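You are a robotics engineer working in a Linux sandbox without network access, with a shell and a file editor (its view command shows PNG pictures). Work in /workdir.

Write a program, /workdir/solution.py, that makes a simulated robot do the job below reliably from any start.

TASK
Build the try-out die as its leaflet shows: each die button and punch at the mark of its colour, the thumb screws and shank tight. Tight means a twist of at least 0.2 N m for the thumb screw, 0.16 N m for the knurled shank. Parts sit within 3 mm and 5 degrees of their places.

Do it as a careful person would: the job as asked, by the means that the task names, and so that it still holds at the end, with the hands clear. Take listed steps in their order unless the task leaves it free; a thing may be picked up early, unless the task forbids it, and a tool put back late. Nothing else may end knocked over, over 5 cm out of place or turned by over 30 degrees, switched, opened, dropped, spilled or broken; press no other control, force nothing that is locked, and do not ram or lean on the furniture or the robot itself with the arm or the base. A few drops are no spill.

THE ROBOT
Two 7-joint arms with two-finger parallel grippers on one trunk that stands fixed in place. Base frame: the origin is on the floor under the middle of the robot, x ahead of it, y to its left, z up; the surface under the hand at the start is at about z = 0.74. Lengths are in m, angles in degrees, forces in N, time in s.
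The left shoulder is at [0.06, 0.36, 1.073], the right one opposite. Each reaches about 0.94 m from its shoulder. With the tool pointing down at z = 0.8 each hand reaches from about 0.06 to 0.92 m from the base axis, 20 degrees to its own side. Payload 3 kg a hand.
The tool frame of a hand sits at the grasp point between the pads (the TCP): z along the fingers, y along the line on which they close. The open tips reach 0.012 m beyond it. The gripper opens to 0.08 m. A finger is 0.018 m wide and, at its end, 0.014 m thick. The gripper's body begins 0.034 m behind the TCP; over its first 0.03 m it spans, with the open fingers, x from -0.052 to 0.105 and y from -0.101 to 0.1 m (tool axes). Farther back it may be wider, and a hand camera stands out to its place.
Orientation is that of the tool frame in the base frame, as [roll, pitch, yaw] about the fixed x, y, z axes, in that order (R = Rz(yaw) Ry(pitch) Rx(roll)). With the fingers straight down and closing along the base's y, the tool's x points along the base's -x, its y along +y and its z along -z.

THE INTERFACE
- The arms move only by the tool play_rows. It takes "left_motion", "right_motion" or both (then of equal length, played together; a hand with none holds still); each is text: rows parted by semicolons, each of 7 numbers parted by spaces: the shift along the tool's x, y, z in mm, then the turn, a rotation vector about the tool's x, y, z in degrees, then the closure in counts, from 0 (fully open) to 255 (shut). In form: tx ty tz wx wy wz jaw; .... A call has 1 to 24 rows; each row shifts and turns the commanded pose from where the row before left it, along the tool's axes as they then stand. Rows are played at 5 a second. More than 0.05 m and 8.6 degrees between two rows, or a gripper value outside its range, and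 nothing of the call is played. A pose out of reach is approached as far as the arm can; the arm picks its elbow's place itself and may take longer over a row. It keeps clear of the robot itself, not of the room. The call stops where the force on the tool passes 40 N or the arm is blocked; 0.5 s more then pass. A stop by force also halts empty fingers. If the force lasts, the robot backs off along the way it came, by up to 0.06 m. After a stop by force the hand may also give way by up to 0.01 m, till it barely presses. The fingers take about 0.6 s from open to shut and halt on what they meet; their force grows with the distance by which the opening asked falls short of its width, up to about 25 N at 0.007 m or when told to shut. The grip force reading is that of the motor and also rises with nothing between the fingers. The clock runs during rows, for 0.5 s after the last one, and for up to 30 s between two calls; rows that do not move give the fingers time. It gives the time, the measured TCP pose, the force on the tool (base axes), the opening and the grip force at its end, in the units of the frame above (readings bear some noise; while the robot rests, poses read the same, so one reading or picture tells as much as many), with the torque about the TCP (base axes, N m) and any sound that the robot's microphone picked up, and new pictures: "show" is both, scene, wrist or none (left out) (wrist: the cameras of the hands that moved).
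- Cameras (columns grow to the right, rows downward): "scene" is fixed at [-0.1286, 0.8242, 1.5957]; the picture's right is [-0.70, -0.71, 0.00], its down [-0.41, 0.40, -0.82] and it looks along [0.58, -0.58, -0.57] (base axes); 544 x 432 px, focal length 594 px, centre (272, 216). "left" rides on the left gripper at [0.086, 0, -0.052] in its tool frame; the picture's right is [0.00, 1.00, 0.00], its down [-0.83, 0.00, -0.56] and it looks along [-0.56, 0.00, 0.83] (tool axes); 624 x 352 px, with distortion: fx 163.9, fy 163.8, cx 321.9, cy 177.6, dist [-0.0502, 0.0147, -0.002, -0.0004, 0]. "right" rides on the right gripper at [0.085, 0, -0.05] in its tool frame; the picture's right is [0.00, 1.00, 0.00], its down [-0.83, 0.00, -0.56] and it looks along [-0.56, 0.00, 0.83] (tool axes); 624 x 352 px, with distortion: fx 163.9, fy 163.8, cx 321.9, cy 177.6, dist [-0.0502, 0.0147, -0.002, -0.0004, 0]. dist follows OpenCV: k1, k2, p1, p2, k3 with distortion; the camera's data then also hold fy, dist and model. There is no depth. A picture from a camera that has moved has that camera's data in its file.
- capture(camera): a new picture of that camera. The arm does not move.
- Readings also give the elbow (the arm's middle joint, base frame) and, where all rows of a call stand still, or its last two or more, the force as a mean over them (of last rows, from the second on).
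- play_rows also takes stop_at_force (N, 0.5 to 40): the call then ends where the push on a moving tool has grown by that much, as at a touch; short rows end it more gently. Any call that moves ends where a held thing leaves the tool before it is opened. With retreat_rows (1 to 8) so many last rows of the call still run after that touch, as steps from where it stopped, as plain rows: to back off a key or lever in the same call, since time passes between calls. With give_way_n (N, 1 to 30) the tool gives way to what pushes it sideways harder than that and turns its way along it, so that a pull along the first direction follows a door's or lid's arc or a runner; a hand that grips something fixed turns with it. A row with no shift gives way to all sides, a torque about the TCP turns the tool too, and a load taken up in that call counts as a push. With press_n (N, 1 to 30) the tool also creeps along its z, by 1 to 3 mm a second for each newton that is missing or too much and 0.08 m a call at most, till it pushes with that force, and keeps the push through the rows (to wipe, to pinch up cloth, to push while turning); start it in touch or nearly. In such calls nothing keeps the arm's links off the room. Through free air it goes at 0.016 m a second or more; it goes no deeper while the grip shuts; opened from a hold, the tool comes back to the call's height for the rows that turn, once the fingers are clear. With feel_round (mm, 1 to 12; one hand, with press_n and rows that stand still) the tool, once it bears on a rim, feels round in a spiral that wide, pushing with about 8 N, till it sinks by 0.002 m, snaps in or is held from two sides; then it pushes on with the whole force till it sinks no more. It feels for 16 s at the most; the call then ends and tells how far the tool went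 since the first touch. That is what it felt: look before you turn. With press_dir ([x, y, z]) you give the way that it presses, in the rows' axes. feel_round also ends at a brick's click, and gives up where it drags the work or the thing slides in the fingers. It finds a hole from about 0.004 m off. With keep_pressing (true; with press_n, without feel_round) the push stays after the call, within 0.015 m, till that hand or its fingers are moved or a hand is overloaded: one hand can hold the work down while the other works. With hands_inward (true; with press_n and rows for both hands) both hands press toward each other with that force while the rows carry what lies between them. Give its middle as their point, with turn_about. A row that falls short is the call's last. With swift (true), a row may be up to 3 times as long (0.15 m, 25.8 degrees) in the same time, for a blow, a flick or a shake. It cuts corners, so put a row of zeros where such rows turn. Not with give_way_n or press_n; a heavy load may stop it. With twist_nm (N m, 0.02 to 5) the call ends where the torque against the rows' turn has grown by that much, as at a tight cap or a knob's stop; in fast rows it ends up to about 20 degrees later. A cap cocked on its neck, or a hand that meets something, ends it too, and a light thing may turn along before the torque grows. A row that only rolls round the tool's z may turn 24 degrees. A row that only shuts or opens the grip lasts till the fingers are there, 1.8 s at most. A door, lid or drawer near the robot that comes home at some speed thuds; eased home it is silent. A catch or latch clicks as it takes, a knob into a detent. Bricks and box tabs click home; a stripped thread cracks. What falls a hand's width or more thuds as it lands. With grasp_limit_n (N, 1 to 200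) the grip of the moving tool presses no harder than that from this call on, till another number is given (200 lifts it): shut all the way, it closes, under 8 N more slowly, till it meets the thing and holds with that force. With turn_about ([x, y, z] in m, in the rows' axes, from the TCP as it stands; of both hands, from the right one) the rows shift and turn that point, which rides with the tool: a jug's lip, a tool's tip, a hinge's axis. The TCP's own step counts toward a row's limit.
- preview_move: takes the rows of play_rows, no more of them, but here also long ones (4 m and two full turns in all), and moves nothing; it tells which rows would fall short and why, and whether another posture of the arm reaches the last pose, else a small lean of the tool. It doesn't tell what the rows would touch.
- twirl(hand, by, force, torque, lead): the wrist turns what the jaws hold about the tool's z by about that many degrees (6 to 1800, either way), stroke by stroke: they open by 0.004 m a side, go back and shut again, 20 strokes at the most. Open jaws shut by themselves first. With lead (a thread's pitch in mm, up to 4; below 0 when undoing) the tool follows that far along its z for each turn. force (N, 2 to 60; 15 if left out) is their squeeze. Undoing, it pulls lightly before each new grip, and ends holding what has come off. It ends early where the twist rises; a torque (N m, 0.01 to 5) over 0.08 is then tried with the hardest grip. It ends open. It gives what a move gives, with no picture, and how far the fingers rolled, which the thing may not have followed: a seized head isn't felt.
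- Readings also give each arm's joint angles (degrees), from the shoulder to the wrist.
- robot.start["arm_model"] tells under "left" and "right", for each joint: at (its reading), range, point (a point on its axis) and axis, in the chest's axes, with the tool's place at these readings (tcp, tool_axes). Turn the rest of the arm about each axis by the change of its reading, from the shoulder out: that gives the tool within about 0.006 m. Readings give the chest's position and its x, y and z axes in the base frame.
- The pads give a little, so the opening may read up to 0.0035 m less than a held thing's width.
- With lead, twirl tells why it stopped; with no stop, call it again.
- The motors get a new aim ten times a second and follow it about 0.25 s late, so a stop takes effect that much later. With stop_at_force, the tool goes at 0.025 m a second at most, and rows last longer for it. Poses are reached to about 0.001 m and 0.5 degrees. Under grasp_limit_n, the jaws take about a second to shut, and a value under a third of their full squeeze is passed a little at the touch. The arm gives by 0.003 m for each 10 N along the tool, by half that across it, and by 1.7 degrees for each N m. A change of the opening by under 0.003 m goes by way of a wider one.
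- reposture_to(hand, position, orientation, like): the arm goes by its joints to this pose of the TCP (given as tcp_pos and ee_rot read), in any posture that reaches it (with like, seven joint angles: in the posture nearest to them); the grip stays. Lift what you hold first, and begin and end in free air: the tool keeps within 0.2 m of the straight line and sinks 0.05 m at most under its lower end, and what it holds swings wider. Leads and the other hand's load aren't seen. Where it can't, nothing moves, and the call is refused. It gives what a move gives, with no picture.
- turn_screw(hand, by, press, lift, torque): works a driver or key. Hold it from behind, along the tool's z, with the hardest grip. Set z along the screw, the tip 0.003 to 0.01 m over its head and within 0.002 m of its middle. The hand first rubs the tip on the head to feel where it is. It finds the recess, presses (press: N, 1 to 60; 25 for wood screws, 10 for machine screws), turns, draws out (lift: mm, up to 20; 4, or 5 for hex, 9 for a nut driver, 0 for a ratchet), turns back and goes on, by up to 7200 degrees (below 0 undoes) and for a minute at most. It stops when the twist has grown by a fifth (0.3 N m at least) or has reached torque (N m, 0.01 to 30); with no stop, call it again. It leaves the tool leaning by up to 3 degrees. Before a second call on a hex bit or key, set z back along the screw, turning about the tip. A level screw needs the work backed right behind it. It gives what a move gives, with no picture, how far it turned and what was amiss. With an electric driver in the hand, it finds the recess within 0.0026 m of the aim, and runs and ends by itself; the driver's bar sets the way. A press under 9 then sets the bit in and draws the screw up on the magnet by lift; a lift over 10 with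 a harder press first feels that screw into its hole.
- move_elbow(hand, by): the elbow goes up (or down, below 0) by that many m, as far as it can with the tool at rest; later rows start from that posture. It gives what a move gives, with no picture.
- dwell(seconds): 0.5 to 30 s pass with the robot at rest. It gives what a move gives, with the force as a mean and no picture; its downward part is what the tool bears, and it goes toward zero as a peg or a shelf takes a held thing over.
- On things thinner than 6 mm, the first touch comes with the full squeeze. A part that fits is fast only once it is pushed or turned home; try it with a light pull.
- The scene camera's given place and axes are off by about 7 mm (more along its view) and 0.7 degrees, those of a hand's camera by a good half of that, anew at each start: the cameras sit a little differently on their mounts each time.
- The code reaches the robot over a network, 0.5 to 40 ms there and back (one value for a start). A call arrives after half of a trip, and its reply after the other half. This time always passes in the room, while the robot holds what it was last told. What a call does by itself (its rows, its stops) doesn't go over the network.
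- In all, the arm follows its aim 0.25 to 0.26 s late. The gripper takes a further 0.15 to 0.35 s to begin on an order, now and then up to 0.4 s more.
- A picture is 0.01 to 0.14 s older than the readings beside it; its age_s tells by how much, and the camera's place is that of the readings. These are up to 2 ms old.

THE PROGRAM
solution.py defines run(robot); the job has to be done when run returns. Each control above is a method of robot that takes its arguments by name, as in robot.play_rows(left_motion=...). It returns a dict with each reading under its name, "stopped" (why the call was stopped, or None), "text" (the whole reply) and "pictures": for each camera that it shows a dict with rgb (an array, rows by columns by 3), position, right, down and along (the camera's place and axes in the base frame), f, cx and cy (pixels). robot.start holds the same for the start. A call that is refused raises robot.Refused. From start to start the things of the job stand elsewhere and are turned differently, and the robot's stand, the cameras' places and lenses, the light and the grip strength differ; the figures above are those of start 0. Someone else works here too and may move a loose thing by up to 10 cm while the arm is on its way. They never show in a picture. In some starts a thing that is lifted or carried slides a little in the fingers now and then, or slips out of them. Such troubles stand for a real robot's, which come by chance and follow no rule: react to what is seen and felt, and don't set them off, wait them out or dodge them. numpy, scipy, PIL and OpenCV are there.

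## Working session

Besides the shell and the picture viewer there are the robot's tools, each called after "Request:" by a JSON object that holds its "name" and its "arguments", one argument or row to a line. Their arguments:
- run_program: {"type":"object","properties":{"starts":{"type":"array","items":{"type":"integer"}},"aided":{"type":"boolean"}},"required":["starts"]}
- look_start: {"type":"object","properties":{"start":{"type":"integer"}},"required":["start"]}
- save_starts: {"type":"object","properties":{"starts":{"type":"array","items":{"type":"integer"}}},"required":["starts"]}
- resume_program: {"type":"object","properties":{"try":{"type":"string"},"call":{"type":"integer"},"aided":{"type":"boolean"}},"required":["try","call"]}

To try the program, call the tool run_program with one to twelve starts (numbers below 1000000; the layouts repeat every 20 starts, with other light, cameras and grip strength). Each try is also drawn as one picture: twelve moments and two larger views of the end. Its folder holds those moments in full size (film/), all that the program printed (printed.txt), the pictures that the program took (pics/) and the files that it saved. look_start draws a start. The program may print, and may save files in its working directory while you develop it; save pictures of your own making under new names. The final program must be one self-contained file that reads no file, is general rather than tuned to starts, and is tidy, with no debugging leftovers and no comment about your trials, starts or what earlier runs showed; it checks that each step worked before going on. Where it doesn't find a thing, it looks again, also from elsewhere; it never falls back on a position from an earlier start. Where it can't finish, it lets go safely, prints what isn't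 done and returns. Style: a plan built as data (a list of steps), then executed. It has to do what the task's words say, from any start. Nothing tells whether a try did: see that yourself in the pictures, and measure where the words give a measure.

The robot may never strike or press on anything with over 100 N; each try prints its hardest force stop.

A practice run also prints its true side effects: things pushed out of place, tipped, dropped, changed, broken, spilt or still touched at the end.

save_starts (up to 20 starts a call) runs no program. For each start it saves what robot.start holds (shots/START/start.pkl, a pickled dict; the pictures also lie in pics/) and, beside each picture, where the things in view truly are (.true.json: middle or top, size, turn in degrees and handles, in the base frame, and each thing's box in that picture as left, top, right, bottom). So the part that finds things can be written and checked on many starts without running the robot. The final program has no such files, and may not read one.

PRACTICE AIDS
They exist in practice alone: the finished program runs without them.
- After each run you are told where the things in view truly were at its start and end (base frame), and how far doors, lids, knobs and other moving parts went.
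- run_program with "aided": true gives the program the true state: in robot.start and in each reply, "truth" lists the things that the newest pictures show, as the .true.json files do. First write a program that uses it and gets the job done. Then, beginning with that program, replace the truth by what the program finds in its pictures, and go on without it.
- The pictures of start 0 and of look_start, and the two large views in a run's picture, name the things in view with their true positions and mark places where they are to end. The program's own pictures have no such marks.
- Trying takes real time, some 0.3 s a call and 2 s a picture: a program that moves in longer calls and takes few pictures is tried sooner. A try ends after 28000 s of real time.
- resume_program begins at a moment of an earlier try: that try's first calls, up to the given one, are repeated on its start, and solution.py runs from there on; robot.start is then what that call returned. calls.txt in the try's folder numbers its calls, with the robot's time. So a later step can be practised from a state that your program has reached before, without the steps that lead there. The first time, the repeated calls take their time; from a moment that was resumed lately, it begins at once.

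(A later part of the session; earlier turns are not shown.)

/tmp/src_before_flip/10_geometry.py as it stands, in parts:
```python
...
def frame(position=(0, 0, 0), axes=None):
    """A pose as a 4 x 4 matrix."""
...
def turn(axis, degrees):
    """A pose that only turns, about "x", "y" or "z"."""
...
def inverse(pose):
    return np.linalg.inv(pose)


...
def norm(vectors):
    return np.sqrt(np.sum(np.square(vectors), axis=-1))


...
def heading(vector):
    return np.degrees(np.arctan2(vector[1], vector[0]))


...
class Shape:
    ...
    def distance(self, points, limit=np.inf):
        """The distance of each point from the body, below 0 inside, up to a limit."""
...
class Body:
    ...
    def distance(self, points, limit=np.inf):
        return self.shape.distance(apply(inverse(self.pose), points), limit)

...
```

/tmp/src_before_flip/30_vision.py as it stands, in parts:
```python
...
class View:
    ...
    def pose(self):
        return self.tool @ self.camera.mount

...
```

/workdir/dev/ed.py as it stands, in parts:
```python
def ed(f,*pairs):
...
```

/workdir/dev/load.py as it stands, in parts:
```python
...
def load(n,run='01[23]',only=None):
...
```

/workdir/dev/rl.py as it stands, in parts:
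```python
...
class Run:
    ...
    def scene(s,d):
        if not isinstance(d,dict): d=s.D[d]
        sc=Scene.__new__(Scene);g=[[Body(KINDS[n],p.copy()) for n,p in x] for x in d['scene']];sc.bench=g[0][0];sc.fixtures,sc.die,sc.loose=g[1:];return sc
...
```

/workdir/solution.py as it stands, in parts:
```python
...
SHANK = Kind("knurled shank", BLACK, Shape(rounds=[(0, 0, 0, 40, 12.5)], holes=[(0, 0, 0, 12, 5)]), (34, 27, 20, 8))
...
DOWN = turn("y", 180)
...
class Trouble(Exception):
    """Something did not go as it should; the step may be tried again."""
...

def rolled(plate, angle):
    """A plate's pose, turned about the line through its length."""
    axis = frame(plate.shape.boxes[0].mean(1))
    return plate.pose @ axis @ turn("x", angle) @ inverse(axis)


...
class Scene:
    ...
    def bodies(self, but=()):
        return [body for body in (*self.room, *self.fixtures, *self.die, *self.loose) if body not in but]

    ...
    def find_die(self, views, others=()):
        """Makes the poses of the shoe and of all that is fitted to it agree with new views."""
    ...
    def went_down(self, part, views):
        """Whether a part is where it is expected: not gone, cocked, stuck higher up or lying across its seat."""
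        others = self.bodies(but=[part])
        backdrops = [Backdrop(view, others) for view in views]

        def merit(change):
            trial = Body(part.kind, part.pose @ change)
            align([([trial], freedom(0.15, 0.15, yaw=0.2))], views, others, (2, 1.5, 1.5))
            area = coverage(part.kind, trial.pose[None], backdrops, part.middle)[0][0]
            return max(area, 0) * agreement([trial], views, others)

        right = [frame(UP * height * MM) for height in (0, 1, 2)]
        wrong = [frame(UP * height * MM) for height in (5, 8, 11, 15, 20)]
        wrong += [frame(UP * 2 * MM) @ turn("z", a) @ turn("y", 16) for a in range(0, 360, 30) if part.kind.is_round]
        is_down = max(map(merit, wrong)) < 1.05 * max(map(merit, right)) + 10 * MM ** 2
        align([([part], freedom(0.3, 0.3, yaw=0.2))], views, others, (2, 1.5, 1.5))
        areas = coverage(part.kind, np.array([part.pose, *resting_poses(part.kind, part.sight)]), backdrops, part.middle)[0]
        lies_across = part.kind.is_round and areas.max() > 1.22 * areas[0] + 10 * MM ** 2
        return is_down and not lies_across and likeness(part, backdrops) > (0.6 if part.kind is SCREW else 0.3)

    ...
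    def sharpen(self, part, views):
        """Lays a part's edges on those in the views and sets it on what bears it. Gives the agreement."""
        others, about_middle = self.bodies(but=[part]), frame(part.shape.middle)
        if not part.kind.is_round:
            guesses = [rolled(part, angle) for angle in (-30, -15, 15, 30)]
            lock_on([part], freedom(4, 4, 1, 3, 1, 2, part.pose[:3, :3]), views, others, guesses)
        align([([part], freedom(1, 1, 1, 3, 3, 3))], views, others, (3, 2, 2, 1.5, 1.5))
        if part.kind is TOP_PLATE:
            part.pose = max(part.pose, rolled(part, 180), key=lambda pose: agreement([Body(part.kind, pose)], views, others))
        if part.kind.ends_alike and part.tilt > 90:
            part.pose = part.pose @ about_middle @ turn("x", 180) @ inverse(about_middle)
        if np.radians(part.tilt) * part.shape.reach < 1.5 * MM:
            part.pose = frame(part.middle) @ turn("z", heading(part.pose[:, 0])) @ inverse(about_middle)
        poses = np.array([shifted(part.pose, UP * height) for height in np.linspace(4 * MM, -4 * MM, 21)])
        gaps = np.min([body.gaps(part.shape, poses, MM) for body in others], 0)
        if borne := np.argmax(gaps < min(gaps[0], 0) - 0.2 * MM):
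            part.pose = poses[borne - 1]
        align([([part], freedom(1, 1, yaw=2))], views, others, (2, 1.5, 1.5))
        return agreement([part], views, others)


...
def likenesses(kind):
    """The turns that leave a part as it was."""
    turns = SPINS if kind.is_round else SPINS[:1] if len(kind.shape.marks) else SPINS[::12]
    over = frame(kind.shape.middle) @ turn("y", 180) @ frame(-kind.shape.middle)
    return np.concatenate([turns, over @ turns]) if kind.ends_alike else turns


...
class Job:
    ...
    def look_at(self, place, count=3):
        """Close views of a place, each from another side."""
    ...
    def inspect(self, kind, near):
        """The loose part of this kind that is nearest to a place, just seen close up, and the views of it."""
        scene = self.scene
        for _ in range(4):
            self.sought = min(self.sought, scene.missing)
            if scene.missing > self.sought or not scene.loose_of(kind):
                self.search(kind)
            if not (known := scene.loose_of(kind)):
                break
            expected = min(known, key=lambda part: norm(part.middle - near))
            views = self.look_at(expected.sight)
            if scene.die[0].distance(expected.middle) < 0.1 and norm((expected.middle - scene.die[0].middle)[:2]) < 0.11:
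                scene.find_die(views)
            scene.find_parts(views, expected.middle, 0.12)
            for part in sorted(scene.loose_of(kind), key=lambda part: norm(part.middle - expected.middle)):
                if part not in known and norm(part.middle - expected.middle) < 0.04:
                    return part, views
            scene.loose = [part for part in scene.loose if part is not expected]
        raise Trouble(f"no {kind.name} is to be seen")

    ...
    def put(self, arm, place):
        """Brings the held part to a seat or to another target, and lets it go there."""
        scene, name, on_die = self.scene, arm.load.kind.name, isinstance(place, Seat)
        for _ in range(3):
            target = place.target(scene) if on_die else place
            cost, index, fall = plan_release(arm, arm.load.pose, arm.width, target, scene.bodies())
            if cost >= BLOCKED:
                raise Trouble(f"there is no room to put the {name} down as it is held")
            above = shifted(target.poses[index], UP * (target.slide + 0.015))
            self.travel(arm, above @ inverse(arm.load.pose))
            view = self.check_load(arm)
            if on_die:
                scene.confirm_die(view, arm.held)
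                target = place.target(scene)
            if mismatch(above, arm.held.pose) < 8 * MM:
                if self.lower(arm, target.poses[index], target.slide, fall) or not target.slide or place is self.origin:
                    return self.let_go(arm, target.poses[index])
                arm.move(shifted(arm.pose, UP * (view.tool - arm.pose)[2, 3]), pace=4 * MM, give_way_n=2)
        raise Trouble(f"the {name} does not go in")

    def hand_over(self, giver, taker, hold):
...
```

```bash
cd /workdir && PYTHONPATH=dev python - <<'E'
from ed import ed
ed('50','''def rolled(plate, angle):''','''def end_for_end(kind):
    """The turn that swaps a part's top and bottom."""
    return frame(kind.shape.middle) @ DOWN @ frame(-kind.shape.middle)


def rolled(plate, angle):''',
'''        others, about_middle = self.bodies(but=[part]), frame(part.shape.middle)
''','''        others = self.bodies(but=[part])
''',
'''part.pose @ about_middle @ turn("x", 180) @ inverse(about_middle)''','''part.pose @ end_for_end(part.kind)''',
'''heading(part.pose[:, 0])) @ inverse(about_middle)''','''heading(part.pose[:, 0])) @ frame(-part.shape.middle)''')
ed('60','''    over = frame(kind.shape.middle) @ turn("y", 180) @ frame(-kind.shape.middle)
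    return np.concatenate([turns, over @ turns])''','''    return np.concatenate([turns, end_for_end(kind) @ turns])''')
ed('70','''            if scene.die[0].distance(expected.middle) < 0.1 and norm((expected.middle - scene.die[0].middle)[:2]) < 0.11:
                scene.find_die(views)
''','''            if norm((expected.middle - scene.die[0].middle)[:2]) < 0.11:
                scene.find_die(views + self.look_at(scene.die[0].sight, 1))
''','''        raise Trouble(f"the {name} does not go in")
''','''        if arm.load.kind is SHANK and on_die:  # its bore is hard to see, and may be at the other end
            arm.load.pose = arm.load.pose @ end_for_end(SHANK)
        raise Trouble(f"the {name} does not go in")
''')
E
grep -n "about_middle" src/*.py; cat src/*.py > solution.py; python -m py_compile solution.py; python -m pyflakes solution.py 2>&1 | head; cat src/10_geometry.py; sed -n 1,195p src/30_vision.py
```

```text
python3.13: No module named pyflakes
import base64
import collections
import contextlib
import dataclasses
import functools
import itertools
import re
import zlib

import cv2
import numpy as np
from scipy import ndimage, sparse
from scipy.spatial import KDTree
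from scipy.spatial.transform import Rotation

MM = 0.001
UP = np.array([0.0, 0.0, 1.0])


# ------------------------------------------------------------------ geometry

def frame(position=(0, 0, 0), axes=None):
    """A pose as a 4 x 4 matrix."""
    pose = np.eye(4)
    pose[:3, 3] = position
    if axes is not None:
        pose[:3, :3] = axes
    return pose


def turn(axis, degrees):
    """A pose that only turns, about "x", "y" or "z"."""
    i, j = {"x": (1, 2), "y": (2, 0), "z": (0, 1)}[axis]
    cos, sin = np.cos(np.radians(degrees)), np.sin(np.radians(degrees))
    pose = np.eye(4)
    pose[i, i], pose[i, j], pose[j, i], pose[j, j] = cos, -sin, sin, cos
    return pose


def inverse(pose):
    return np.linalg.inv(pose)


def apply(pose, points):
    """The points as the pose carries them; with a stack of poses, one set of points for each."""
    shift = pose[:3, 3] if pose.ndim == 2 else pose[:, None, :3, 3]
    return np.asarray(points) @ np.swapaxes(pose[..., :3, :3], -1, -2) + shift


def shifted(pose, by):
    """The pose, or stack of poses, moved by one shift or each by its own."""
    pose = np.array(pose)
    pose[..., :3, 3] += by
    return pose


def nudged(pose, step):
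    """The pose shifted by step[:3] and turned in place by step[3:], both in base axes."""
    return frame(pose[:3, 3] + step[:3], cv2.Rodrigues(np.asarray(step[3:], float))[0] @ pose[:3, :3])


def step_between(start, end):
    """The step for which nudged(start, step) is end."""
    rotation = Rotation.from_matrix(end[:3, :3] @ start[:3, :3].T)
    return np.r_[end[:3, 3] - start[:3, 3], rotation.as_rotvec()]


def mismatch(a, b):
    """How far apart two poses are, in metres; a degree counts as a millimetre."""
    step = step_between(a, b)
    return max(norm(step[:3]), np.degrees(norm(step[3:])) * MM)


def along_lines(knots, metres, degrees):
    """Poses on the straight lines from knot to knot, at most so far apart, and closer at both ends."""
    steps = [step_between(a, b) for a, b in zip(knots, knots[1:])]
    marks = np.cumsum([0] + [max(norm(step[:3]) / metres, np.degrees(norm(step[3:])) / degrees, 1e-6) for step in steps])
    strides = np.ones(int(np.ceil(marks[-1])))
    if len(strides) > 1:
        strides = np.r_[0.4, strides[1:], 0.6, 0.2]
    stops = np.interp(np.cumsum(strides) / strides.sum() * marks[-1], marks, range(len(knots)))[:-1]
    return np.array([nudged(knots[int(at)], steps[int(at)] * (at % 1)) for at in stops] + [knots[-1]])


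def norm(vectors):
    return np.sqrt(np.sum(np.square(vectors), axis=-1))


def unit(vectors):
    return vectors / np.maximum(norm(vectors), 1e-12)[..., None]


def heading(vector):
    return np.degrees(np.arctan2(vector[1], vector[0]))


def angle_between(a, b):
    return np.degrees(np.arccos(np.clip(unit(a) @ unit(b), -1, 1)))


def wrapped(degrees, period=360):
    return (degrees + period / 2) % period - period / 2


def spread(low, high, spacing):
    """The middles of the equal pieces, each about `spacing` long, into which a span is cut."""
    count = max(1, round((high - low) / spacing))
    return low + (np.arange(count) + 0.5) / count * (high - low)


def lattice(xs, ys, zs):
    return np.stack(np.meshgrid(xs, ys, zs, indexing="ij"), -1)


def line_samples(a, b, spacing):
    """Points inside a segment, each with its direction."""
    along = np.subtract(b, a)
    return [(*(a + unit(along) * run), *unit(along)) for run in spread(0, norm(along), spacing)]


def circle_samples(x, y, z, radius):
    """Points on a level circle, each with its tangent."""
    a = np.arange(20) * np.pi / 10
    return np.c_[x + radius * np.cos(a), y + radius * np.sin(a), z + 0 * a, -np.sin(a), np.cos(a), 0 * a]


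def box_distance(gaps):
    """The signed distance of a point that is this far outside each of a few crossed slabs."""
    return np.sqrt(sum(np.maximum(gap, 0) ** 2 for gap in gaps)) + np.minimum(functools.reduce(np.maximum, gaps), 0)


class Shape:
    """A rigid body of boxes and upright cylinders, with upright holes and flat marks. Given in mm.

    boxes and marks: (x0, x1, y0, y1, z0, z1); rounds and holes: (x, y, z0, z1, radius).
    """

    def __init__(self, boxes=(), rounds=(), holes=(), marks=(), spacing=3.0):
        self.boxes, self.marks = np.reshape(boxes, (-1, 3, 2)) * MM, np.reshape(marks, (-1, 3, 2)) * MM
        self.rounds, self.holes = np.reshape(rounds, (-1, 5)) * MM, np.reshape(holes, (-1, 5)) * MM
        self.spacing = spacing * MM
        edges = [circle_samples(x, y, z, r) for x, y, z0, z1, r in (*self.rounds, *self.holes) for z in (z0, z1)]
        for box in (*self.boxes, *self.marks):
            for a, b in itertools.combinations(sorted(set(itertools.product(*box))), 2):
                if np.count_nonzero(np.subtract(a, b)) == 1:
                    edges.append(line_samples(a, b, self.spacing))
        self.edges = np.vstack(edges)
        corners = [corner for box in self.boxes for corner in itertools.product(*box)]
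        self.hull = np.vstack([self.edges[:, :3], np.reshape(corners, (-1, 3))])
        self.low, self.high = self.hull.min(0), self.hull.max(0)
        self.middle, self.size = (self.low + self.high) / 2, self.high - self.low
        self.reach = norm(self.hull - self.middle).max()

    def skin(self):
        """Points spread evenly over the outside, the normal at each, and whether it lies over a bore."""
        samples = []
        for box, axis, side in itertools.product(self.boxes, range(3), range(2)):
            spans = [[box[k, side]] if k == axis else spread(*box[k], self.spacing) for k in range(3)]
            samples += [(*point, *np.eye(3)[axis] * (2 * side - 1)) for point in itertools.product(*spans)]
        for x, y, z0, z1, radius in self.rounds:
            rings = [(radius, z, 1, 0) for z in spread(z0, z1, self.spacing)]
            rings += [(r, z, 0, up) for r in spread(0, radius, self.spacing) for z, up in ((z0, -1), (z1, 1))]
            samples += [(x + r * np.cos(a), y + r * np.sin(a), z, out * np.cos(a), out * np.sin(a), up)
                        for r, z, out, up in rings for a in spread(0, 2 * np.pi, self.spacing / r) + z / MM]
        points, normals = np.hsplit(np.array(samples), 2)
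        outside = self.distance(points + normals * MM / 10) > 0
        return points[outside], normals[outside], self.distance(points[outside]) > MM / 10

    def hit(self, eye, rays, grow=0.0):
        """At which multiple of each ray from the eye the body is first met (inf: never). Holes count as filled."""
        rays = np.ascontiguousarray(rays.T) + 1e-12

        def slab(axis, low, high):
            a, b = (low - grow - eye[axis]) / rays[axis], (high + grow - eye[axis]) / rays[axis]
            return np.minimum(a, b), np.maximum(a, b)

        def tube(x, y, radius):
            off, flat = eye[:2] - (x, y), rays[0] ** 2 + rays[1] ** 2
            nearest = -(off @ rays[:2]) / flat
            half = np.sqrt(np.maximum(nearest ** 2 - (off @ off - (radius + grow) ** 2) / flat, 0))
            return nearest - half, nearest + half

        first = np.full(rays.shape[1], np.inf)
        for spans in itertools.chain(([slab(axis, *box[axis]) for axis in range(3)] for box in self.boxes),
                                     ([tube(x, y, r), slab(2, z0, z1)] for x, y, z0, z1, r in self.rounds)):
            enter = functools.reduce(np.maximum, [span[0] for span in spans])
            leave = functools.reduce(np.minimum, [span[1] for span in spans])
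            first = np.where((enter < leave) & (leave > 0), np.minimum(first, enter), first)
        return first

    def distance(self, points, limit=np.inf):
        """The distance of each point from the body, below 0 inside, up to a limit."""
        points = np.ascontiguousarray(np.moveaxis(points, -1, 0))
        low, high = points.reshape(3, -1).min(1) - limit, points.reshape(3, -1).max(1) + limit

        def from_rounds(rounds):
            for x, y, z0, z1, r in rounds:
                if low[0] < x + r and x - r < high[0] and low[1] < y + r and y - r < high[1] and low[2] < z1:
                    yield box_distance([np.hypot(points[0] - x, points[1] - y) - r,
                                        np.maximum(z0 - points[2], points[2] - z1)])

        boxes = [box_distance([np.maximum(a - along, along - b) for along, (a, b) in zip(points, box)])
                 for box in self.boxes[np.all((self.boxes[..., 1] > low) & (self.boxes[..., 0] < high), 1)]]
        nearest = functools.reduce(np.minimum, [*boxes, *from_rounds(self.rounds)], np.full(points.shape[1:], limit))
        for hole in from_rounds(self.holes + np.array([0, 0, -MM, 3 * MM, 0])):
            nearest = np.maximum(nearest, -hole)
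        return nearest

    def outline(self, eye):
        """The edge points, with tangents, that an eye at this place can see."""
        samples = [self.edges]
        for x, y, z0, z1, radius in self.rounds:
            off = eye[:2] - (x, y)
            if norm(off) > 1.5 * radius:
                for side in (-1, 1):
                    a = np.arctan2(off[1], off[0]) + side * np.arccos(radius / norm(off))
                    foot = (x + radius * np.cos(a), y + radius * np.sin(a))
                    samples.append(line_samples((*foot, z0), (*foot, z1), self.spacing))
        samples = np.vstack(samples)
        return samples[self.hit(eye, samples[:, :3] - eye, -0.05 * MM) > 1]


class Body:
    """A kind of thing at a pose in the base frame."""

    def __init__(self, kind, pose, movable=False):
        self.kind, self.shape, self.pose = kind, kind.shape, pose
        self.movable = movable  # plans may count on its being put aside first

    @property
    def middle(self):
        return apply(self.pose, self.shape.middle)

    @property
    def sight(self):
        """The point to look at."""
        return self.middle + UP * max(self.hull[:, 2].max() - self.middle[2] - 4 * MM, 0)

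    @property
    def hull(self):
        return apply(self.pose, self.shape.hull)

    @property
    def tilt(self):
        return angle_between(self.pose[:3, 2], UP)

    def hit(self, eye, rays, grow=0.0):
        """How far each ray of length 1 runs from the eye to the body (inf: it misses)."""
        first = np.full(len(rays), np.inf, np.float32)
        to_middle = (self.middle - eye).astype(rays.dtype)
        near = to_middle @ to_middle - (rays @ to_middle) ** 2 < (self.shape.reach + 2 * grow) ** 2
        if near.any():
            first[near] = self.shape.hit(apply(inverse(self.pose), eye), rays[near] @ self.pose[:3, :3], grow)
        return first

    def distance(self, points, limit=np.inf):
        return self.shape.distance(apply(inverse(self.pose), points), limit)

    def gaps(self, shape, poses, limit):
        """How far a shape stays from this body at each of these poses, up to a limit."""
        to_here = inverse(self.pose) @ poses
        to_there, gaps = inverse(to_here), np.full(len(poses), limit)
        middles = apply(to_here, [shape.middle])[:, 0]
        near = self.shape.distance(middles) < shape.reach + limit
        near &= shape.distance(apply(to_there, [self.shape.middle])[:, 0]) < self.shape.reach + limit
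        if near.any():
            close = np.all((self.shape.hull > middles[near].min(0) - shape.reach - limit)
                           & (self.shape.hull < middles[near].max(0) + shape.reach + limit), 1)
            if close.any():
                gaps[near] = shape.distance(apply(to_there[near], self.shape.hull[close]), limit).min(1)
            back = self.shape.distance(apply(to_here[near], shape.hull), limit).min(1)
            gaps[near] = np.minimum(gaps[near], back)
        return gaps

    def outline(self, eye):
        samples = self.shape.outline(apply(inverse(self.pose), eye))
        return apply(self.pose, samples[:, :3]), samples[:, 3:] @ self.pose[:3, :3].T


def move_together(bodies, pose):
    """Gives the first body that pose; the others ride along with it."""
    motion = pose @ inverse(bodies[0].pose)
    for body in bodies:
        body.pose = motion @ body.pose


# ------------------------------------------------------------------ pictures

DULL, BRIGHT, BORE = range(3)  # metal is bright where it mirrors what is above it
BENCH_TINT = 0.908, 1.0, 1.057


@functools.cache
def network():
    """The layers of a small convolutional network that tells what each pixel shows: weights and biases."""
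    values = np.sinh(np.frombuffer(zlib.decompress(base64.b64decode(NETWORK)), np.int8) / 20) / 10
    layers = []
    for shape in [(3, 3, 12, 24)] + [(3, 3, 24, 24)] * 6 + [(24, 13)]:
        weights, biases, values = np.split(values.astype(np.float32), [np.prod(shape), np.prod(shape) + shape[-1]])
        layers.append((weights.reshape(shape), biases))
    return layers


def recognise(rgb):
    """For each pixel of a picture: how likely each colour is, and whether it is dull, bright or a bore."""
    def convolve(image, layer):
        (weights, biases), (rows, columns) = network()[layer], image.shape[:2]
        padded = np.pad(image, ((1, 1), (1, 1), (0, 0)))
        return np.maximum(sum(padded[i:i + rows, j:j + columns] @ weights[i, j] for i, j in np.ndindex(3, 3)) + biases, 0)

    def level(image, depth):
        fine = convolve(image, min(1 + depth, 3))
        if depth == 4:
            return fine
        coarse = level(cv2.resize(fine, None, fx=0.5, fy=0.5), depth + 1)
        return convolve(fine + cv2.resize(coarse, fine.shape[1::-1], interpolation=cv2.INTER_NEAREST), max(6 - depth, 4))

    shades = np.log((rgb + 10) / 100) @ np.array([[1 / 3, 4, 0], [1 / 3, -4, -4], [1 / 3, 0, 4]], np.float32)
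    quarters = np.concatenate([shades[i::2, j::2] for i, j in np.ndindex(2, 2)], -1)
    weights, biases = network()[-1]
    verdicts = np.moveaxis(level(convolve(quarters, 0), 0) @ weights + biases, -1, 0)
    odds = np.exp([cv2.resize(np.clip(verdict, -60, 60), rgb.shape[1::-1]).ravel() for verdict in verdicts])
    bright, bore = odds[-2:] / (1 + odds[-2:])
    return np.float16(odds[:-2] / odds[:-2].sum(0)), np.float16([1 - bright, bright * (1 - bore), bore])


class Camera:
    """A hand camera: its lens, its colour cast, and where it sits on the tool."""

    def __init__(self, picture, tool):
        self.focal, self.centre = np.array([picture["f"], picture["fy"]]), np.array([picture["cx"], picture["cy"]])
        self.distortion = np.array(picture["dist"], float)
        axes = Rotation.from_matrix(np.transpose([picture[key] for key in ("right", "down", "along")])).as_matrix()
        self.mount = inverse(tool) @ frame(picture["position"], axes)
        self.rows, self.columns = picture["rgb"].shape[:2]
        pixels = np.indices((self.rows, self.columns))[::-1].reshape(2, -1).T
        flat = cv2.undistortPoints(((pixels - self.centre) / self.focal)[:, None], np.eye(3), self.distortion)[:, 0]
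        self.rays = unit(np.c_[flat, np.ones(len(flat))]).astype(np.float32)
        self.whites = [np.median(picture["rgb"][-14:, self.columns // 3:-self.columns // 3] + 1.0, axis=(0, 1))]

    @property
    def cast(self):
        """How white looks in this camera, by the white body of the hand and then by the first views of the bench."""
        return np.median([white / white.mean() for white in self.whites[:20]], 0).astype(np.float32)

    def project(self, points):
        """The pixel (column, row) of each point in the camera's frame."""
        depth = np.maximum(points[..., 2], MM)
        x, y = np.clip(points[..., 0] / depth, -3, 3), np.clip(points[..., 1] / depth, -3, 3)
        k1, k2, p1, p2, k3 = self.distortion
        r2 = x * x + y * y
        radial = 1 + r2 * (k1 + r2 * (k2 + r2 * k3)) + 2 * p1 * y + 2 * p2 * x
        return np.stack([x * radial + p2 * r2, y * radial + p1 * r2], -1) * self.focal + self.centre


class View:
    """One picture of a hand camera."""

    def __init__(self, picture, camera, tool, opening):
        self.camera, self.tool = camera, tool
        self.fingers = Body(fingers(round(opening / MM)), tool)
        rgb = picture["rgb"].astype(np.float32)
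        balanced = rgb * 120 / np.median(rgb + 1) / camera.cast
        self.light = (balanced / 120) ** 2.2
        self.colours, self.sheens = recognise(balanced)
        bench = rgb.reshape(-1, 3)[self.colours[SLATE] > 0.5]
        if len(bench) > 8000:
            camera.whites.append(np.mean(bench + 1, 0) / BENCH_TINT)

    @property
    def pose(self):
        return self.tool @ self.camera.mount

    @property
    def eye(self):
        return self.pose[:3, 3]

    def project(self, points):
        return self.camera.project(apply(inverse(self.pose), points))

    def frames(self, pixels):
        """Which of these pixels lie inside the picture."""
        columns, rows = pixels[..., 0], pixels[..., 1]
        return (columns > 20) & (columns < self.camera.columns - 20) & (rows > 3) & (rows < self.camera.rows - 3)

    def behind_hand(self, rays):
        """How far each ray runs till it meets the camera's own hand (inf: it passes)."""
        return np.where(rays @ self.tool[:3, 2] < 0.33, 0, self.fingers.hit(self.eye, rays, 1.5 * MM))

    def light_at(self, pixels):
        return cv2.remap(self.light, pixels.astype(np.float32), None, cv2.INTER_CUBIC)


class Backdrop:
    """A view with the known bodies drawn into it: whatever differs from them is something new in front."""

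    def __init__(self, view, bodies):
        self.view, self.eye = view, view.eye
        self.rays = view.camera.rays @ view.pose[:3, :3].T.astype(np.float32)
        self.depth = view.behind_hand(self.rays)
        self.colour = np.full(len(self.rays), ROOM, np.uint8)
        self.votes = {}
        for body in bodies:
            self.add(body)

    def add(self, body):
        depth = body.hit(self.eye, self.rays, MM if body.kind.is_round else 0)
        nearer = depth < self.depth
        self.depth[nearer], self.colour[nearer] = depth[nearer], body.kind.colour
        self.votes = {}
        if body.kind in BARE_STEEL:
            self.add(Body(BARE_STEEL[body.kind], body.pose))

    def evidence(self, points, colour, sheens=None):
        """For each point: whether it is in sight, and how its pixel speaks for (1) or against (-1) that colour."""
        view = self.view
        if colour not in self.votes:
            wanted, known = np.float32([view.colours[colour], np.take_along_axis(view.colours, self.colour[None], 0)[0]])
            if colour == BLACK:  # it is easily taken for the dark plate
                wanted += view.colours[DARK] * np.where(self.colour == DARK, 0.23, 0.7)
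                known[self.colour == DARK] = 0
            self.votes = {colour: np.where(self.colour == colour, 0.3 * wanted, 1.3 * wanted - 0.7 * known) - 0.3}
        pixels = view.project(points)
        seen = view.frames(pixels)
        index = np.rint(pixels).astype(int) @ (1, view.camera.columns) * seen
        seen &= norm(points - self.eye) < self.depth[index] + 2 * MM
        votes = self.votes[colour][index] * seen
        if sheens is not None:
            mirrors_bench = (sheens == DULL) & (colour == SILVER)
            votes *= np.where(votes > 0, 0.3 + 0.7 * view.sheens[sheens, index], 1 - 0.7 * mirrors_bench)
        return seen & (self.colour[index] != colour), votes


# ------------------------------------------------------------------ fitting shapes to pictures

def freedom(x=0.0, y=0.0, z=0.0, roll=0.0, pitch=0.0, yaw=0.0, axes=np.eye(3)):
    """The steps by which a pose may be off: mm along and degrees about the given axes, one to a row."""
    return np.r_[x * MM, y * MM, z * MM, np.radians([roll, pitch, yaw])][:, None] * np.kron(np.eye(2), axes.T)


MOUNT_FREEDOM = freedom(4, 4, 10, 0.7, 0.7, 0.7)


def match_edges(view, body, others, span):
    """The body's edge points in a view, their normals, how far along them an edge is seen, and how clearly."""
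    eye = view.eye
    points, tangents = body.outline(eye)
    rays, ranges = unit(points - eye), norm(points - eye)
    seen = view.frames(view.project(points)) & (view.behind_hand(rays) > ranges)
    for other in others:
        if other is not body and seen.any():
            seen &= other.hit(eye, rays) > ranges - 2 * MM
    if not seen.any():
        return np.zeros((0, 3)), np.zeros((0, 2)), np.zeros(0), np.zeros(0)
    points, pixels = points[seen], view.project(points[seen])
    normals = unit(view.project(points + tangents[seen] * MM / 10) - pixels)[:, ::-1] * (-1, 1)
    offsets = np.arange(-span - 1, span + 1.1, 0.5)
    light = view.light_at(pixels[:, None] + offsets[:, None] * normals[:, None])
    slope = norm(light[:, 2:] - light[:, :-2])
    before, here, after = slope[:, :-2], slope[:, 1:-1], slope[:, 2:]
    contrast = here / (norm(light[:, 2:-2]) + 0.15) * ((here > before) & (here >= after))
    best = np.arange(len(points)), np.argmax(contrast * np.exp(-(offsets[2:-2] / span) ** 2), 1)
    shift = 0.25 * (before - after)[best] / np.minimum((before - 2 * here + after)[best], -1e-9)
    clarity = contrast[best] ** 2 / (contrast[best] ** 2 + 0.08 ** 2)
    return points, normals, offsets[2:-2][best[1]] + np.clip(shift, -0.25, 0.25), clarity


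def align(groups, views, others, spans, cameras=()):
    """Moves each group of bodies, and the mounts of the given cameras, till the edges lie on those in the views.

    groups: pairs of (bodies that move as one, their freedom). spans: how many pixels are searched in each round.
    """
    freedoms = [free for _, free in groups] + [MOUNT_FREEDOM] * len(cameras)
    others = [*others, *(body for bodies, _ in groups for body in bodies)]
    total = np.zeros(6 * len(freedoms))
    for span in spans:
        normal, pull = np.eye(len(total)), -total
        for view, (index, (bodies, free)) in itertools.product(views, enumerate(groups)):
            for body in bodies:
```

Request:
{"name": "run_program", "arguments": {
  "starts": [200,201,202,203,204,205,206,207,208,209],
  "aided": false
}}

```text
start 200: the program ran to its end; ended at 1929 s after 918 calls; force stops 0; side effects: none; picture: runs/029_start200/film.png
truly, at the start (base frame, m): die shoe middle [0.613, -0.175, 0.792], turned 69.0 degrees; gold die button middle [0.528, 0.245, 0.75], turned -138.0 degrees; gold punch middle [0.773, 0.246, 0.769], turned -100.0 degrees; black die button middle [0.57, 0.338, 0.762], turned -105.0 degrees; black punch middle [0.779, 0.194, 0.769], turned -143.0 degrees; silver die button middle [0.572, 0.263, 0.762], turned -90.0 degrees; silver punch middle [0.747, 0.357, 0.782], turned -30.0 degrees; brass collar middle [0.643, 0.227, 0.76], turned -167.0 degrees; die spring middle [0.668, 0.006, 0.755], turned 134.0 degrees; brass collar middle [0.609, 0.351, 0.76], turned 70.0 degrees; die spring middle [0.768, 0.145, 0.755], turned 83.0 degrees; guide plate middle [0.757, -0.443, 0.767], turned -90.0 degrees; punch plate middle [0.613,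 -0.442, 0.768], turned -90.0 degrees; top plate middle [0.685, -0.443, 0.775], turned -90.0 degrees; thumb screw middle [0.631, 0.148, 0.775], turned -90.0 degrees; thumb screw middle [0.671, 0.084, 0.761], turned -78.0 degrees
truly, at the end (base frame, m): die shoe middle [0.589, -0.055, 0.792], turned 90.0 degrees; gold punch middle [0.589, -0.08, 0.809], turned 59.0 degrees; black punch middle [0.589, -0.055, 0.809], turned 3.0 degrees; silver punch middle [0.589, -0.03, 0.809], turned 166.0 degrees; brass collar middle [0.589, -0.131, 0.77], turned -9.0 degrees; die spring middle [0.589, -0.13, 0.803], turned -114.0 degrees; brass collar middle [0.589, 0.022, 0.77], turned -125.0 degrees; die spring middle [0.59, 0.021, 0.803], turned -104.0 degrees; guide plate middle [0.589, -0.055, 0.783], turned 90.0 degrees; punch plate middle [0.589, -0.055, 0.824], turned -90.0 degrees; top plate middle [0.589, -0.055, 0.843], turned -90.0 degrees; thumb screw middle [0.589, -0.007, 0.843], turned -12.0 degrees; thumb screw middle [0.589, -0.103, 0.843], turned 46.0 degrees; knurled shank middle [0.589, -0.055, 0.866], turned 1.0 degrees
fit the black punch: the black punch slipped
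The die is built.

start 201: the program ran to its end; ended at 1893 s after 902 calls; force stops 0; side effects: none; picture: runs/029_start201/film.png
truly, at the start (base frame, m): die shoe middle [0.625, -0.126, 0.792], turned -136.0 degrees; gold die button middle [0.583, 0.243, 0.762], turned -90.0 degrees; gold punch middle [0.778, 0.251, 0.769], turned -71.0 degrees; black die button middle [0.557, 0.329, 0.762], turned 150.0 degrees; black punch middle [0.73, 0.228, 0.783], turned -90.0 degrees; silver die button middle [0.542, 0.259, 0.75], turned 135.0 degrees; silver punch middle [0.771, 0.3, 0.769], turned 160.0 degrees; brass collar middle [0.766, 0.181, 0.752], turned 88.0 degrees; die spring middle [0.673, 0.071, 0.755], turned -73.0 degrees; brass collar middle [0.54, 0.156, 0.748], turned 85.0 degrees; die spring middle [0.782, 0.363, 0.755], turned 53.0 degrees; guide plate middle [0.72, -0.44, 0.767], turned -85.0 degrees; punch plate middle [0.576, -0.453, 0.768], turned -85.0 degrees; top plate middle [0.824, -0.413, 0.753], turned 98.0 degrees; thumb screw middle [0.624, 0.052, 0.761], turned -150.0 degrees; thumb screw middle [0.696, 0.183, 0.773], turned -14.0 degrees
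truly, at the end (base frame, m): die shoe middle [0.622, -0.097, 0.792], turned -124.0 degrees; gold die button middle [0.636, -0.076, 0.764], turned 109.0 degrees; gold punch middle [0.636, -0.076, 0.809], turned 180.0 degrees; black die button middle [0.622, -0.097, 0.764], turned -3.0 degrees; black punch middle [0.622, -0.096, 0.809], turned 157.0 degrees; silver die button middle [0.608, -0.118, 0.764], turned 166.0 degrees; silver punch middle [0.608, -0.117, 0.809], turned 45.0 degrees; brass collar middle [0.58, -0.16, 0.77], turned -50.0 degrees; die spring middle [0.665, -0.033, 0.803], turned 132.0 degrees; brass collar middle [0.664, -0.033, 0.77], turned -32.0 degrees; die spring middle [0.58, -0.16, 0.803], turned -108.0 degrees; guide plate middle [0.622, -0.097, 0.783], turned -124.0 degrees; punch plate middle [0.622, -0.096, 0.824], turned -124.0 degrees; top plate middle [0.622, -0.096, 0.843], turned 56.0 degrees; thumb screw middle [0.595, -0.136, 0.843], turned -173.0 degrees; thumb screw middle [0.649, -0.057, 0.843], turned 102.0 degrees
The die is built.

start 202: the program ran to its end; ended at 1793 s after 856 calls; force stops 0; side effects: none; picture: runs/029_start202/film.png
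truly, at the start (base frame, m): die shoe middle [0.658, -0.281, 0.792], turned -101.0 degrees; gold die button middle [0.525, 0.166, 0.748], turned -92.0 degrees; gold punch middle [0.798, 0.161, 0.769], turned 85.0 degrees; black die button middle [0.578, 0.264, 0.762], turned -78.0 degrees; black punch middle [0.806, 0.093, 0.769], turned 97.0 degrees; silver die button middle [0.613, 0.199, 0.762], turned -174.0 degrees; silver punch middle [0.771, 0.239, 0.769], turned -85.0 degrees; brass collar middle [0.544, -0.188, 0.748], turned 153.0 degrees; die spring middle [0.631, 0.117, 0.767], turned -25.0 degrees; brass collar middle [0.533, 0.246, 0.748], turned -42.0 degrees; die spring middle [0.657, -0.005, 0.755], turned 100.0 degrees; guide plate middle [0.765, -0.537, 0.767], turned -91.0 degrees; punch plate middle [0.621, -0.535, 0.768], turned -91.0 degrees; top plate middle [0.693, -0.536, 0.775], turned -91.0 degrees; thumb screw middle [0.641, -0.052, 0.761], turned -131.0 degrees; thumb screw middle [0.725, 0.072, 0.773], turned 50.0 degrees
truly, at the end (base frame, m): die shoe middle [0.651, -0.22, 0.792], turned -91.0 degrees; die spring middle [0.65, -0.296, 0.803], turned -97.0 degrees; die spring middle [0.653, -0.144, 0.803], turned -21.0 degrees; guide plate middle [0.651, -0.22, 0.783], turned -91.0 degrees; punch plate middle [0.651, -0.22, 0.824], turned -91.0 degrees; top plate middle [0.651, -0.22, 0.843], turned -91.0 degrees; thumb screw middle [0.65, -0.268, 0.843], turned -124.0 degrees; thumb screw middle [0.652, -0.172, 0.843], turned -28.0 degrees; knurled shank middle [0.651, -0.22, 0.866], turned -107.0 degrees
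The die is built.

start 203: the program ran to its end; ended at 1985 s after 912 calls; force stops 1, the hardest at 40 N; side effects: none; picture: runs/029_start203/film.png
truly, at the start (base frame, m): die shoe middle [0.276, -0.598, 0.792], turned 54.0 degrees; gold die button middle [0.521, -0.266, 0.762], turned -20.0 degrees; gold punch middle [0.748, -0.371, 0.769], turned 128.0 degrees; black die button middle [0.66, -0.181, 0.75], turned -21.0 degrees; black punch middle [0.605, -0.437, 0.781], turned -87.0 degrees; silver die button middle [0.536, -0.223, 0.75], turned -7.0 degrees; silver punch middle [0.741, -0.28, 0.769], turned -50.0 degrees; brass collar middle [0.612, -0.148, 0.748], turned -45.0 degrees; die spring middle [0.768, -0.305, 0.755], turned -68.0 degrees; brass collar middle [0.394, -0.348, 0.748], turned -103.0 degrees; die spring middle [0.789, -0.364, 0.755], turned -47.0 degrees; guide plate middle [0.168, -0.882, 0.767], turned -142.0 degrees; punch plate middle [0.079, -0.769, 0.768], turned -142.0 degrees; top plate middle [0.123, -0.825, 0.775], turned -142.0 degrees; thumb screw middle [0.506, -0.398, 0.773], turned -123.0 degrees; thumb screw middle [0.458, -0.515, 0.752], turned 136.0 degrees
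truly, at the end (base frame, m): die shoe middle [0.301, -0.614, 0.792], turned 38.0 degrees; gold die button middle [0.281, -0.63, 0.764], turned 52.0 degrees; gold punch middle [0.28, -0.629, 0.809], turned -107.0 degrees; black die button middle [0.301, -0.614, 0.764], turned -134.0 degrees; black punch middle [0.3, -0.614, 0.809], turned -109.0 degrees; silver die button middle [0.321, -0.6, 0.764], turned 110.0 degrees; silver punch middle [0.32, -0.599, 0.809], turned -67.0 degrees; brass collar middle [0.362, -0.568, 0.77], turned 57.0 degrees; die spring middle [0.361, -0.568, 0.803], turned -116.0 degrees; brass collar middle [0.24, -0.66, 0.77], turned 20.0 degrees; die spring middle [0.241, -0.66, 0.803], turned -103.0 degrees; guide plate middle [0.301, -0.614, 0.783], turned 37.0 degrees; punch plate middle [0.301, -0.614, 0.824], turned 37.0 degrees; top plate middle [0.301, -0.614, 0.843], turned -142.0 degrees; thumb screw middle [0.339, -0.585, 0.843], turned -50.0 degrees; thumb screw middle [0.263, -0.644, 0.843], turned 67.0 degrees
fit the black die button: the black die button slipped
fit the die spring: the die spring slipped
The die is built.

start 204: the program ran to its end; ended at 1791 s after 872 calls; force stops 0; side effects: none; picture: runs/029_start204/film.png
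truly, at the start (base frame, m): die shoe middle [0.601, -0.172, 0.792], turned 91.0 degrees; gold die button middle [0.528, 0.191, 0.75], turned -30.0 degrees; gold punch middle [0.782, 0.278, 0.769], turned -111.0 degrees; black die button middle [0.544, 0.334, 0.75], turned -139.0 degrees; black punch middle [0.77, 0.235, 0.769], turned -38.0 degrees; silver die button middle [0.611, 0.288, 0.762], turned 170.0 degrees; silver punch middle [0.715, 0.39, 0.769], turned 87.0 degrees; brass collar middle [0.785, 0.382, 0.748], turned 148.0 degrees; die spring middle [0.812, 0.195, 0.755], turned -73.0 degrees; brass collar middle [0.686, -0.001, 0.748], turned -133.0 degrees; die spring middle [0.599, 0.047, 0.755], turned -26.0 degrees; guide plate middle [0.727, -0.438, 0.767], turned -90.0 degrees; punch plate middle [0.583, -0.438, 0.768], turned -90.0 degrees; top plate middle [0.655, -0.438, 0.775], turned -90.0 degrees; thumb screw middle [0.65, 0.103, 0.761], turned 106.0 degrees; thumb screw middle [0.683, 0.17, 0.773], turned 180.0 degrees
truly, at the end (base frame, m): die shoe middle [0.598, -0.1, 0.792], turned 91.0 degrees; die spring middle [0.597, -0.024, 0.803], turned 137.0 degrees; die spring middle [0.6, -0.176, 0.803], turned 56.0 degrees; guide plate middle [0.598, -0.1, 0.783], turned 91.0 degrees; punch plate middle [0.599, -0.1, 0.824], turned 91.0 degrees; top plate middle [0.598, -0.099, 0.843], turned -89.0 degrees; thumb screw middle [0.6, -0.148, 0.843], turned -27.0 degrees; thumb screw middle [0.597, -0.052, 0.843], turned -40.0 degrees; knurled shank middle [0.598, -0.099, 0.866], turned 46.0 degrees; plate board middle [0.655, -0.438, 0.751], turned -90.0 degrees
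The die is built.

start 205: the program ran to its end; ended at 2000 s after 926 calls; force stops 0; side effects: none; picture: runs/029_start205/film.png
truly, at the start (base frame, m): die shoe middle [0.601, -0.16, 0.792], turned -84.0 degrees; gold die button middle [0.522, 0.206, 0.75], turned -163.0 degrees; gold punch middle [0.73, 0.278, 0.783], turned -90.0 degrees; black die button middle [0.533, 0.362, 0.75], turned 79.0 degrees; black punch middle [0.786, 0.209, 0.769], turned 18.0 degrees; silver die button middle [0.558, 0.297, 0.762], turned 28.0 degrees; silver punch middle [0.715, 0.365, 0.77], turned -47.0 degrees; brass collar middle [0.621, 0.419, 0.748], turned -22.0 degrees; die spring middle [0.667, 0.048, 0.755], turned 91.0 degrees; brass collar middle [0.619, 0.046, 0.748], turned -106.0 degrees; die spring middle [0.678, 0.248, 0.767], turned -73.0 degrees; guide plate middle [0.728, -0.435, 0.767], turned -87.0 degrees; punch plate middle [0.584, -0.442, 0.768], turned -87.0 degrees; top plate middle [0.656, -0.439, 0.775], turned -87.0 degrees; thumb screw middle [0.611, 0.1, 0.761], turned -40.0 degrees; thumb screw middle [0.651, 0.107, 0.754], turned 39.0 degrees
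truly, at the end (base frame, m): die shoe middle [0.604, -0.12, 0.792], turned -88.0 degrees; die spring middle [0.602, -0.044, 0.803], turned 10.0 degrees; brass collar middle [0.602, -0.045, 0.77], turned 147.0 degrees; die spring middle [0.607, -0.196, 0.803], turned -123.0 degrees; guide plate middle [0.604, -0.12, 0.783], turned -89.0 degrees; punch plate middle [0.604, -0.121, 0.824], turned -88.0 degrees; top plate middle [0.604, -0.121, 0.843], turned -88.0 degrees; thumb screw middle [0.603, -0.073, 0.843], turned 7.0 degrees; thumb screw middle [0.605, -0.169, 0.843], turned 106.0 degrees; knurled shank middle [0.604, -0.121, 0.866], turned 36.0 degrees; plate board middle [0.656, -0.439, 0.751], turned -87.0 degrees
The die is built.

start 206: the program ran to its end; ended at 2068 s after 947 calls; force stops 0; side effects: none; picture: runs/029_start206/film.png
truly, at the start (base frame, m): die shoe middle [0.626, -0.164, 0.792], turned 116.0 degrees; gold die button middle [0.537, 0.209, 0.748], turned -92.0 degrees; gold punch middle [0.784, 0.312, 0.746], turned -168.0 degrees; black die button middle [0.583, 0.333, 0.762], turned -90.0 degrees; black punch middle [0.777, 0.226, 0.769], turned 169.0 degrees; silver die button middle [0.541, 0.304, 0.748], turned -90.0 degrees; silver punch middle [0.793, 0.319, 0.769], turned 91.0 degrees; brass collar middle [0.577, -0.021, 0.748], turned -99.0 degrees; die spring middle [0.522, 0.391, 0.755], turned -142.0 degrees; brass collar middle [0.677, 0.406, 0.748], turned 15.0 degrees; die spring middle [0.719, 0.182, 0.767], turned 80.0 degrees; guide plate middle [0.747, -0.434, 0.767], turned -90.0 degrees; punch plate middle [0.603, -0.436, 0.768], turned -90.0 degrees; top plate middle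 [0.675, -0.435, 0.775], turned -90.0 degrees; thumb screw middle [0.613, 0.101, 0.761], turned 157.0 degrees; thumb screw middle [0.679, 0.128, 0.773], turned 150.0 degrees
truly, at the end (base frame, m): die shoe middle [0.623, -0.107, 0.792], turned 61.0 degrees; gold die button middle [0.611, -0.128, 0.764], turned 141.0 degrees; gold punch middle [0.611, -0.128, 0.809], turned -19.0 degrees; black die button middle [0.623, -0.106, 0.764], turned -50.0 degrees; black punch middle [0.623, -0.107, 0.809], turned 18.0 degrees; silver die button middle [0.635, -0.085, 0.764], turned -82.0 degrees; silver punch middle [0.635, -0.085, 0.809], turned -48.0 degrees; brass collar middle [0.587, -0.173, 0.77], turned 42.0 degrees; die spring middle [0.659, -0.04, 0.803], turned 180.0 degrees; brass collar middle [0.66, -0.04, 0.77], turned 171.0 degrees; die spring middle [0.587, -0.173, 0.803], turned -12.0 degrees; guide plate middle [0.623, -0.107, 0.783], turned 61.0 degrees; punch plate middle [0.623, -0.107, 0.824], turned -119.0 degrees; top plate middle [0.623, -0.107, 0.843], turned -120.0 degrees; thumb screw middle [0.6, -0.149, 0.843], turned -112.0 degrees; thumb screw middle [0.646, -0.065, 0.843], turned -107.0 degrees
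The die is built.

start 207: the program ran to its end; ended at 5490 s after 2711 calls; force stops 0; side effects: none; picture: runs/029_start207/film.png
truly, at the start (base frame, m): die shoe middle [0.614, -0.179, 0.792], turned -61.0 degrees; gold die button middle [0.54, 0.243, 0.75], turned -75.0 degrees; gold punch middle [0.73, 0.278, 0.783], turned -90.0 degrees; black die button middle [0.599, 0.347, 0.762], turned 0.0 degrees; black punch middle [0.748, 0.204, 0.783], turned 50.0 degrees; silver die button middle [0.53, 0.297, 0.75], turned 81.0 degrees; silver punch middle [0.776, 0.359, 0.769], turned -146.0 degrees; brass collar middle [0.66, 0.39, 0.748], turned 129.0 degrees; die spring middle [0.815, 0.356, 0.755], turned -75.0 degrees; die spring middle [0.555, 0.38, 0.755], turned -163.0 degrees; guide plate middle [0.717, -0.443, 0.767], turned -93.0 degrees; punch plate middle [0.574, -0.436, 0.768], turned -93.0 degrees; top plate middle [0.646, -0.439, 0.775], turned -93.0 degrees; thumb screw middle [0.622, 0.1, 0.761], turned -44.0 degrees; thumb screw middle [0.699, 0.095, 0.761], turned 176.0 degrees; knurled shank middle [0.692, 0.174, 0.772], turned 34.0 degrees
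truly, at the end (base frame, m): die shoe middle [0.616, -0.048, 0.792], turned -89.0 degrees; die spring middle [0.618, -0.124, 0.803], turned -157.0 degrees; brass collar middle [0.615, 0.028, 0.77], turned 46.0 degrees; die spring middle [0.615, 0.028, 0.803], turned 38.0 degrees; guide plate middle [0.616, -0.048, 0.783], turned -89.0 degrees; punch plate middle [0.616, -0.048, 0.824], turned 91.0 degrees; top plate middle [0.615, -0.049, 0.843], turned -89.0 degrees; thumb screw middle [0.617, -0.096, 0.849], turned 65.0 degrees; thumb screw middle [0.732, 0.096, 0.749], turned 157.0 degrees; knurled shank middle [0.692, 0.174, 0.772], turned 34.0 degrees; plate board middle [0.646, -0.439, 0.751], turned -93.0 degrees
fit the thumb screw: the thumb screw slipped
fit the thumb screw: the thumb screw does not come to sit in its place
fit the thumb screw: the thumb screw does not come to sit in its place
fit the thumb screw: the thumb screw does not come to sit in its place
fit the thumb screw: the thumb screw does not come to sit in its place
fit the thumb screw: the thumb screw does not come to sit in its place
fit the thumb screw: the thumb screw does not come to sit in its place
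fit the thumb screw: the thumb screw does not come to sit in its place
Not done: fit the thumb screw; tighten the thumb screw; tighten the thumb screw; fit the knurled shank; tighten the knurled shank

start 208: the program ran to its end; ended at 1844 s after 878 calls; force stops 0; side effects: none; picture: runs/029_start208/film.png
truly, at the start (base frame, m): die shoe middle [0.642, -0.245, 0.792], turned 106.0 degrees; gold die button middle [0.569, 0.199, 0.762], turned 31.0 degrees; gold punch middle [0.77, 0.229, 0.769], turned -67.0 degrees; black die button middle [0.615, 0.286, 0.762], turned 10.0 degrees; black punch middle [0.74, 0.124, 0.781], turned -96.0 degrees; silver die button middle [0.61, 0.235, 0.762], turned 76.0 degrees; silver punch middle [0.779, 0.308, 0.752], turned -74.0 degrees; brass collar middle [0.531, 0.154, 0.748], turned 85.0 degrees; die spring middle [0.777, 0.335, 0.755], turned -98.0 degrees; brass collar middle [0.807, 0.276, 0.748], turned -89.0 degrees; die spring middle [0.543, 0.325, 0.755], turned -1.0 degrees; guide plate middle [0.712, -0.502, 0.767], turned -94.0 degrees; punch plate middle [0.568, -0.492, 0.768], turned -94.0 degrees; top plate middle [0.64, -0.497, 0.775], turned -94.0 degrees; thumb screw middle [0.641, 0.043, 0.761], turned -42.0 degrees; thumb screw middle [0.676, -0.006, 0.761], turned 63.0 degrees
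truly, at the end (base frame, m): die shoe middle [0.588, -0.116, 0.792], turned 89.0 degrees; die spring middle [0.586, -0.192, 0.803], turned -143.0 degrees; guide plate middle [0.588, -0.116, 0.783], turned 88.0 degrees; punch plate middle [0.588, -0.116, 0.824], turned -91.0 degrees; top plate middle [0.588, -0.116, 0.843], turned -92.0 degrees; thumb screw middle [0.589, -0.068, 0.843], turned 69.0 degrees; thumb screw middle [0.587, -0.164, 0.843], turned -175.0 degrees; knurled shank middle [0.588, -0.116, 0.866], turned -36.0 degrees; plate board middle [0.64, -0.497, 0.751], turned -94.0 degrees
The die is built.

start 209: the program ran to its end; ended at 1867 s after 845 calls; force stops 0; side effects: none; picture: runs/029_start209/film.png
truly, at the start (base frame, m): die shoe middle [0.578, -0.096, 0.792], turned -104.0 degrees; gold die button middle [0.597, 0.231, 0.762], turned 11.0 degrees; gold punch middle [0.778, 0.293, 0.769], turned -64.0 degrees; black die button middle [0.532, 0.365, 0.75], turned -144.0 degrees; black punch middle [0.73, 0.278, 0.783], turned -90.0 degrees; silver die button middle [0.574, 0.327, 0.762], turned 115.0 degrees; silver punch middle [0.798, 0.379, 0.769], turned -15.0 degrees; brass collar middle [0.669, 0.014, 0.748], turned 115.0 degrees; die spring middle [0.665, 0.136, 0.755], turned -179.0 degrees; brass collar middle [0.553, 0.155, 0.752], turned 158.0 degrees; die spring middle [0.797, 0.228, 0.751], turned 89.0 degrees; guide plate middle [0.751, -0.39, 0.767], turned -89.0 degrees; punch plate middle [0.607, -0.392, 0.768], turned -89.0 degrees; top plate middle [0.679, -0.391, 0.775], turned -89.0 degrees; thumb screw middle [0.631, 0.198, 0.775], turned -90.0 degrees; thumb screw middle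 [0.708, 0.204, 0.773], turned 134.0 degrees
truly, at the end (base frame, m): die shoe middle [0.598, -0.063, 0.792], turned -86.0 degrees; die spring middle [0.593, 0.013, 0.803], turned 145.0 degrees; die spring middle [0.603, -0.139, 0.803], turned -175.0 degrees; guide plate middle [0.598, -0.063, 0.783], turned -86.0 degrees; punch plate middle [0.598, -0.063, 0.824], turned -86.0 degrees; top plate middle [0.598, -0.063, 0.843], turned -86.0 degrees; thumb screw middle [0.601, -0.111, 0.843], turned 1.0 degrees; thumb screw middle [0.594, -0.015, 0.843], turned -103.0 degrees; knurled shank middle [0.598, -0.063, 0.866], turned -52.0 degrees
The die is built.
```

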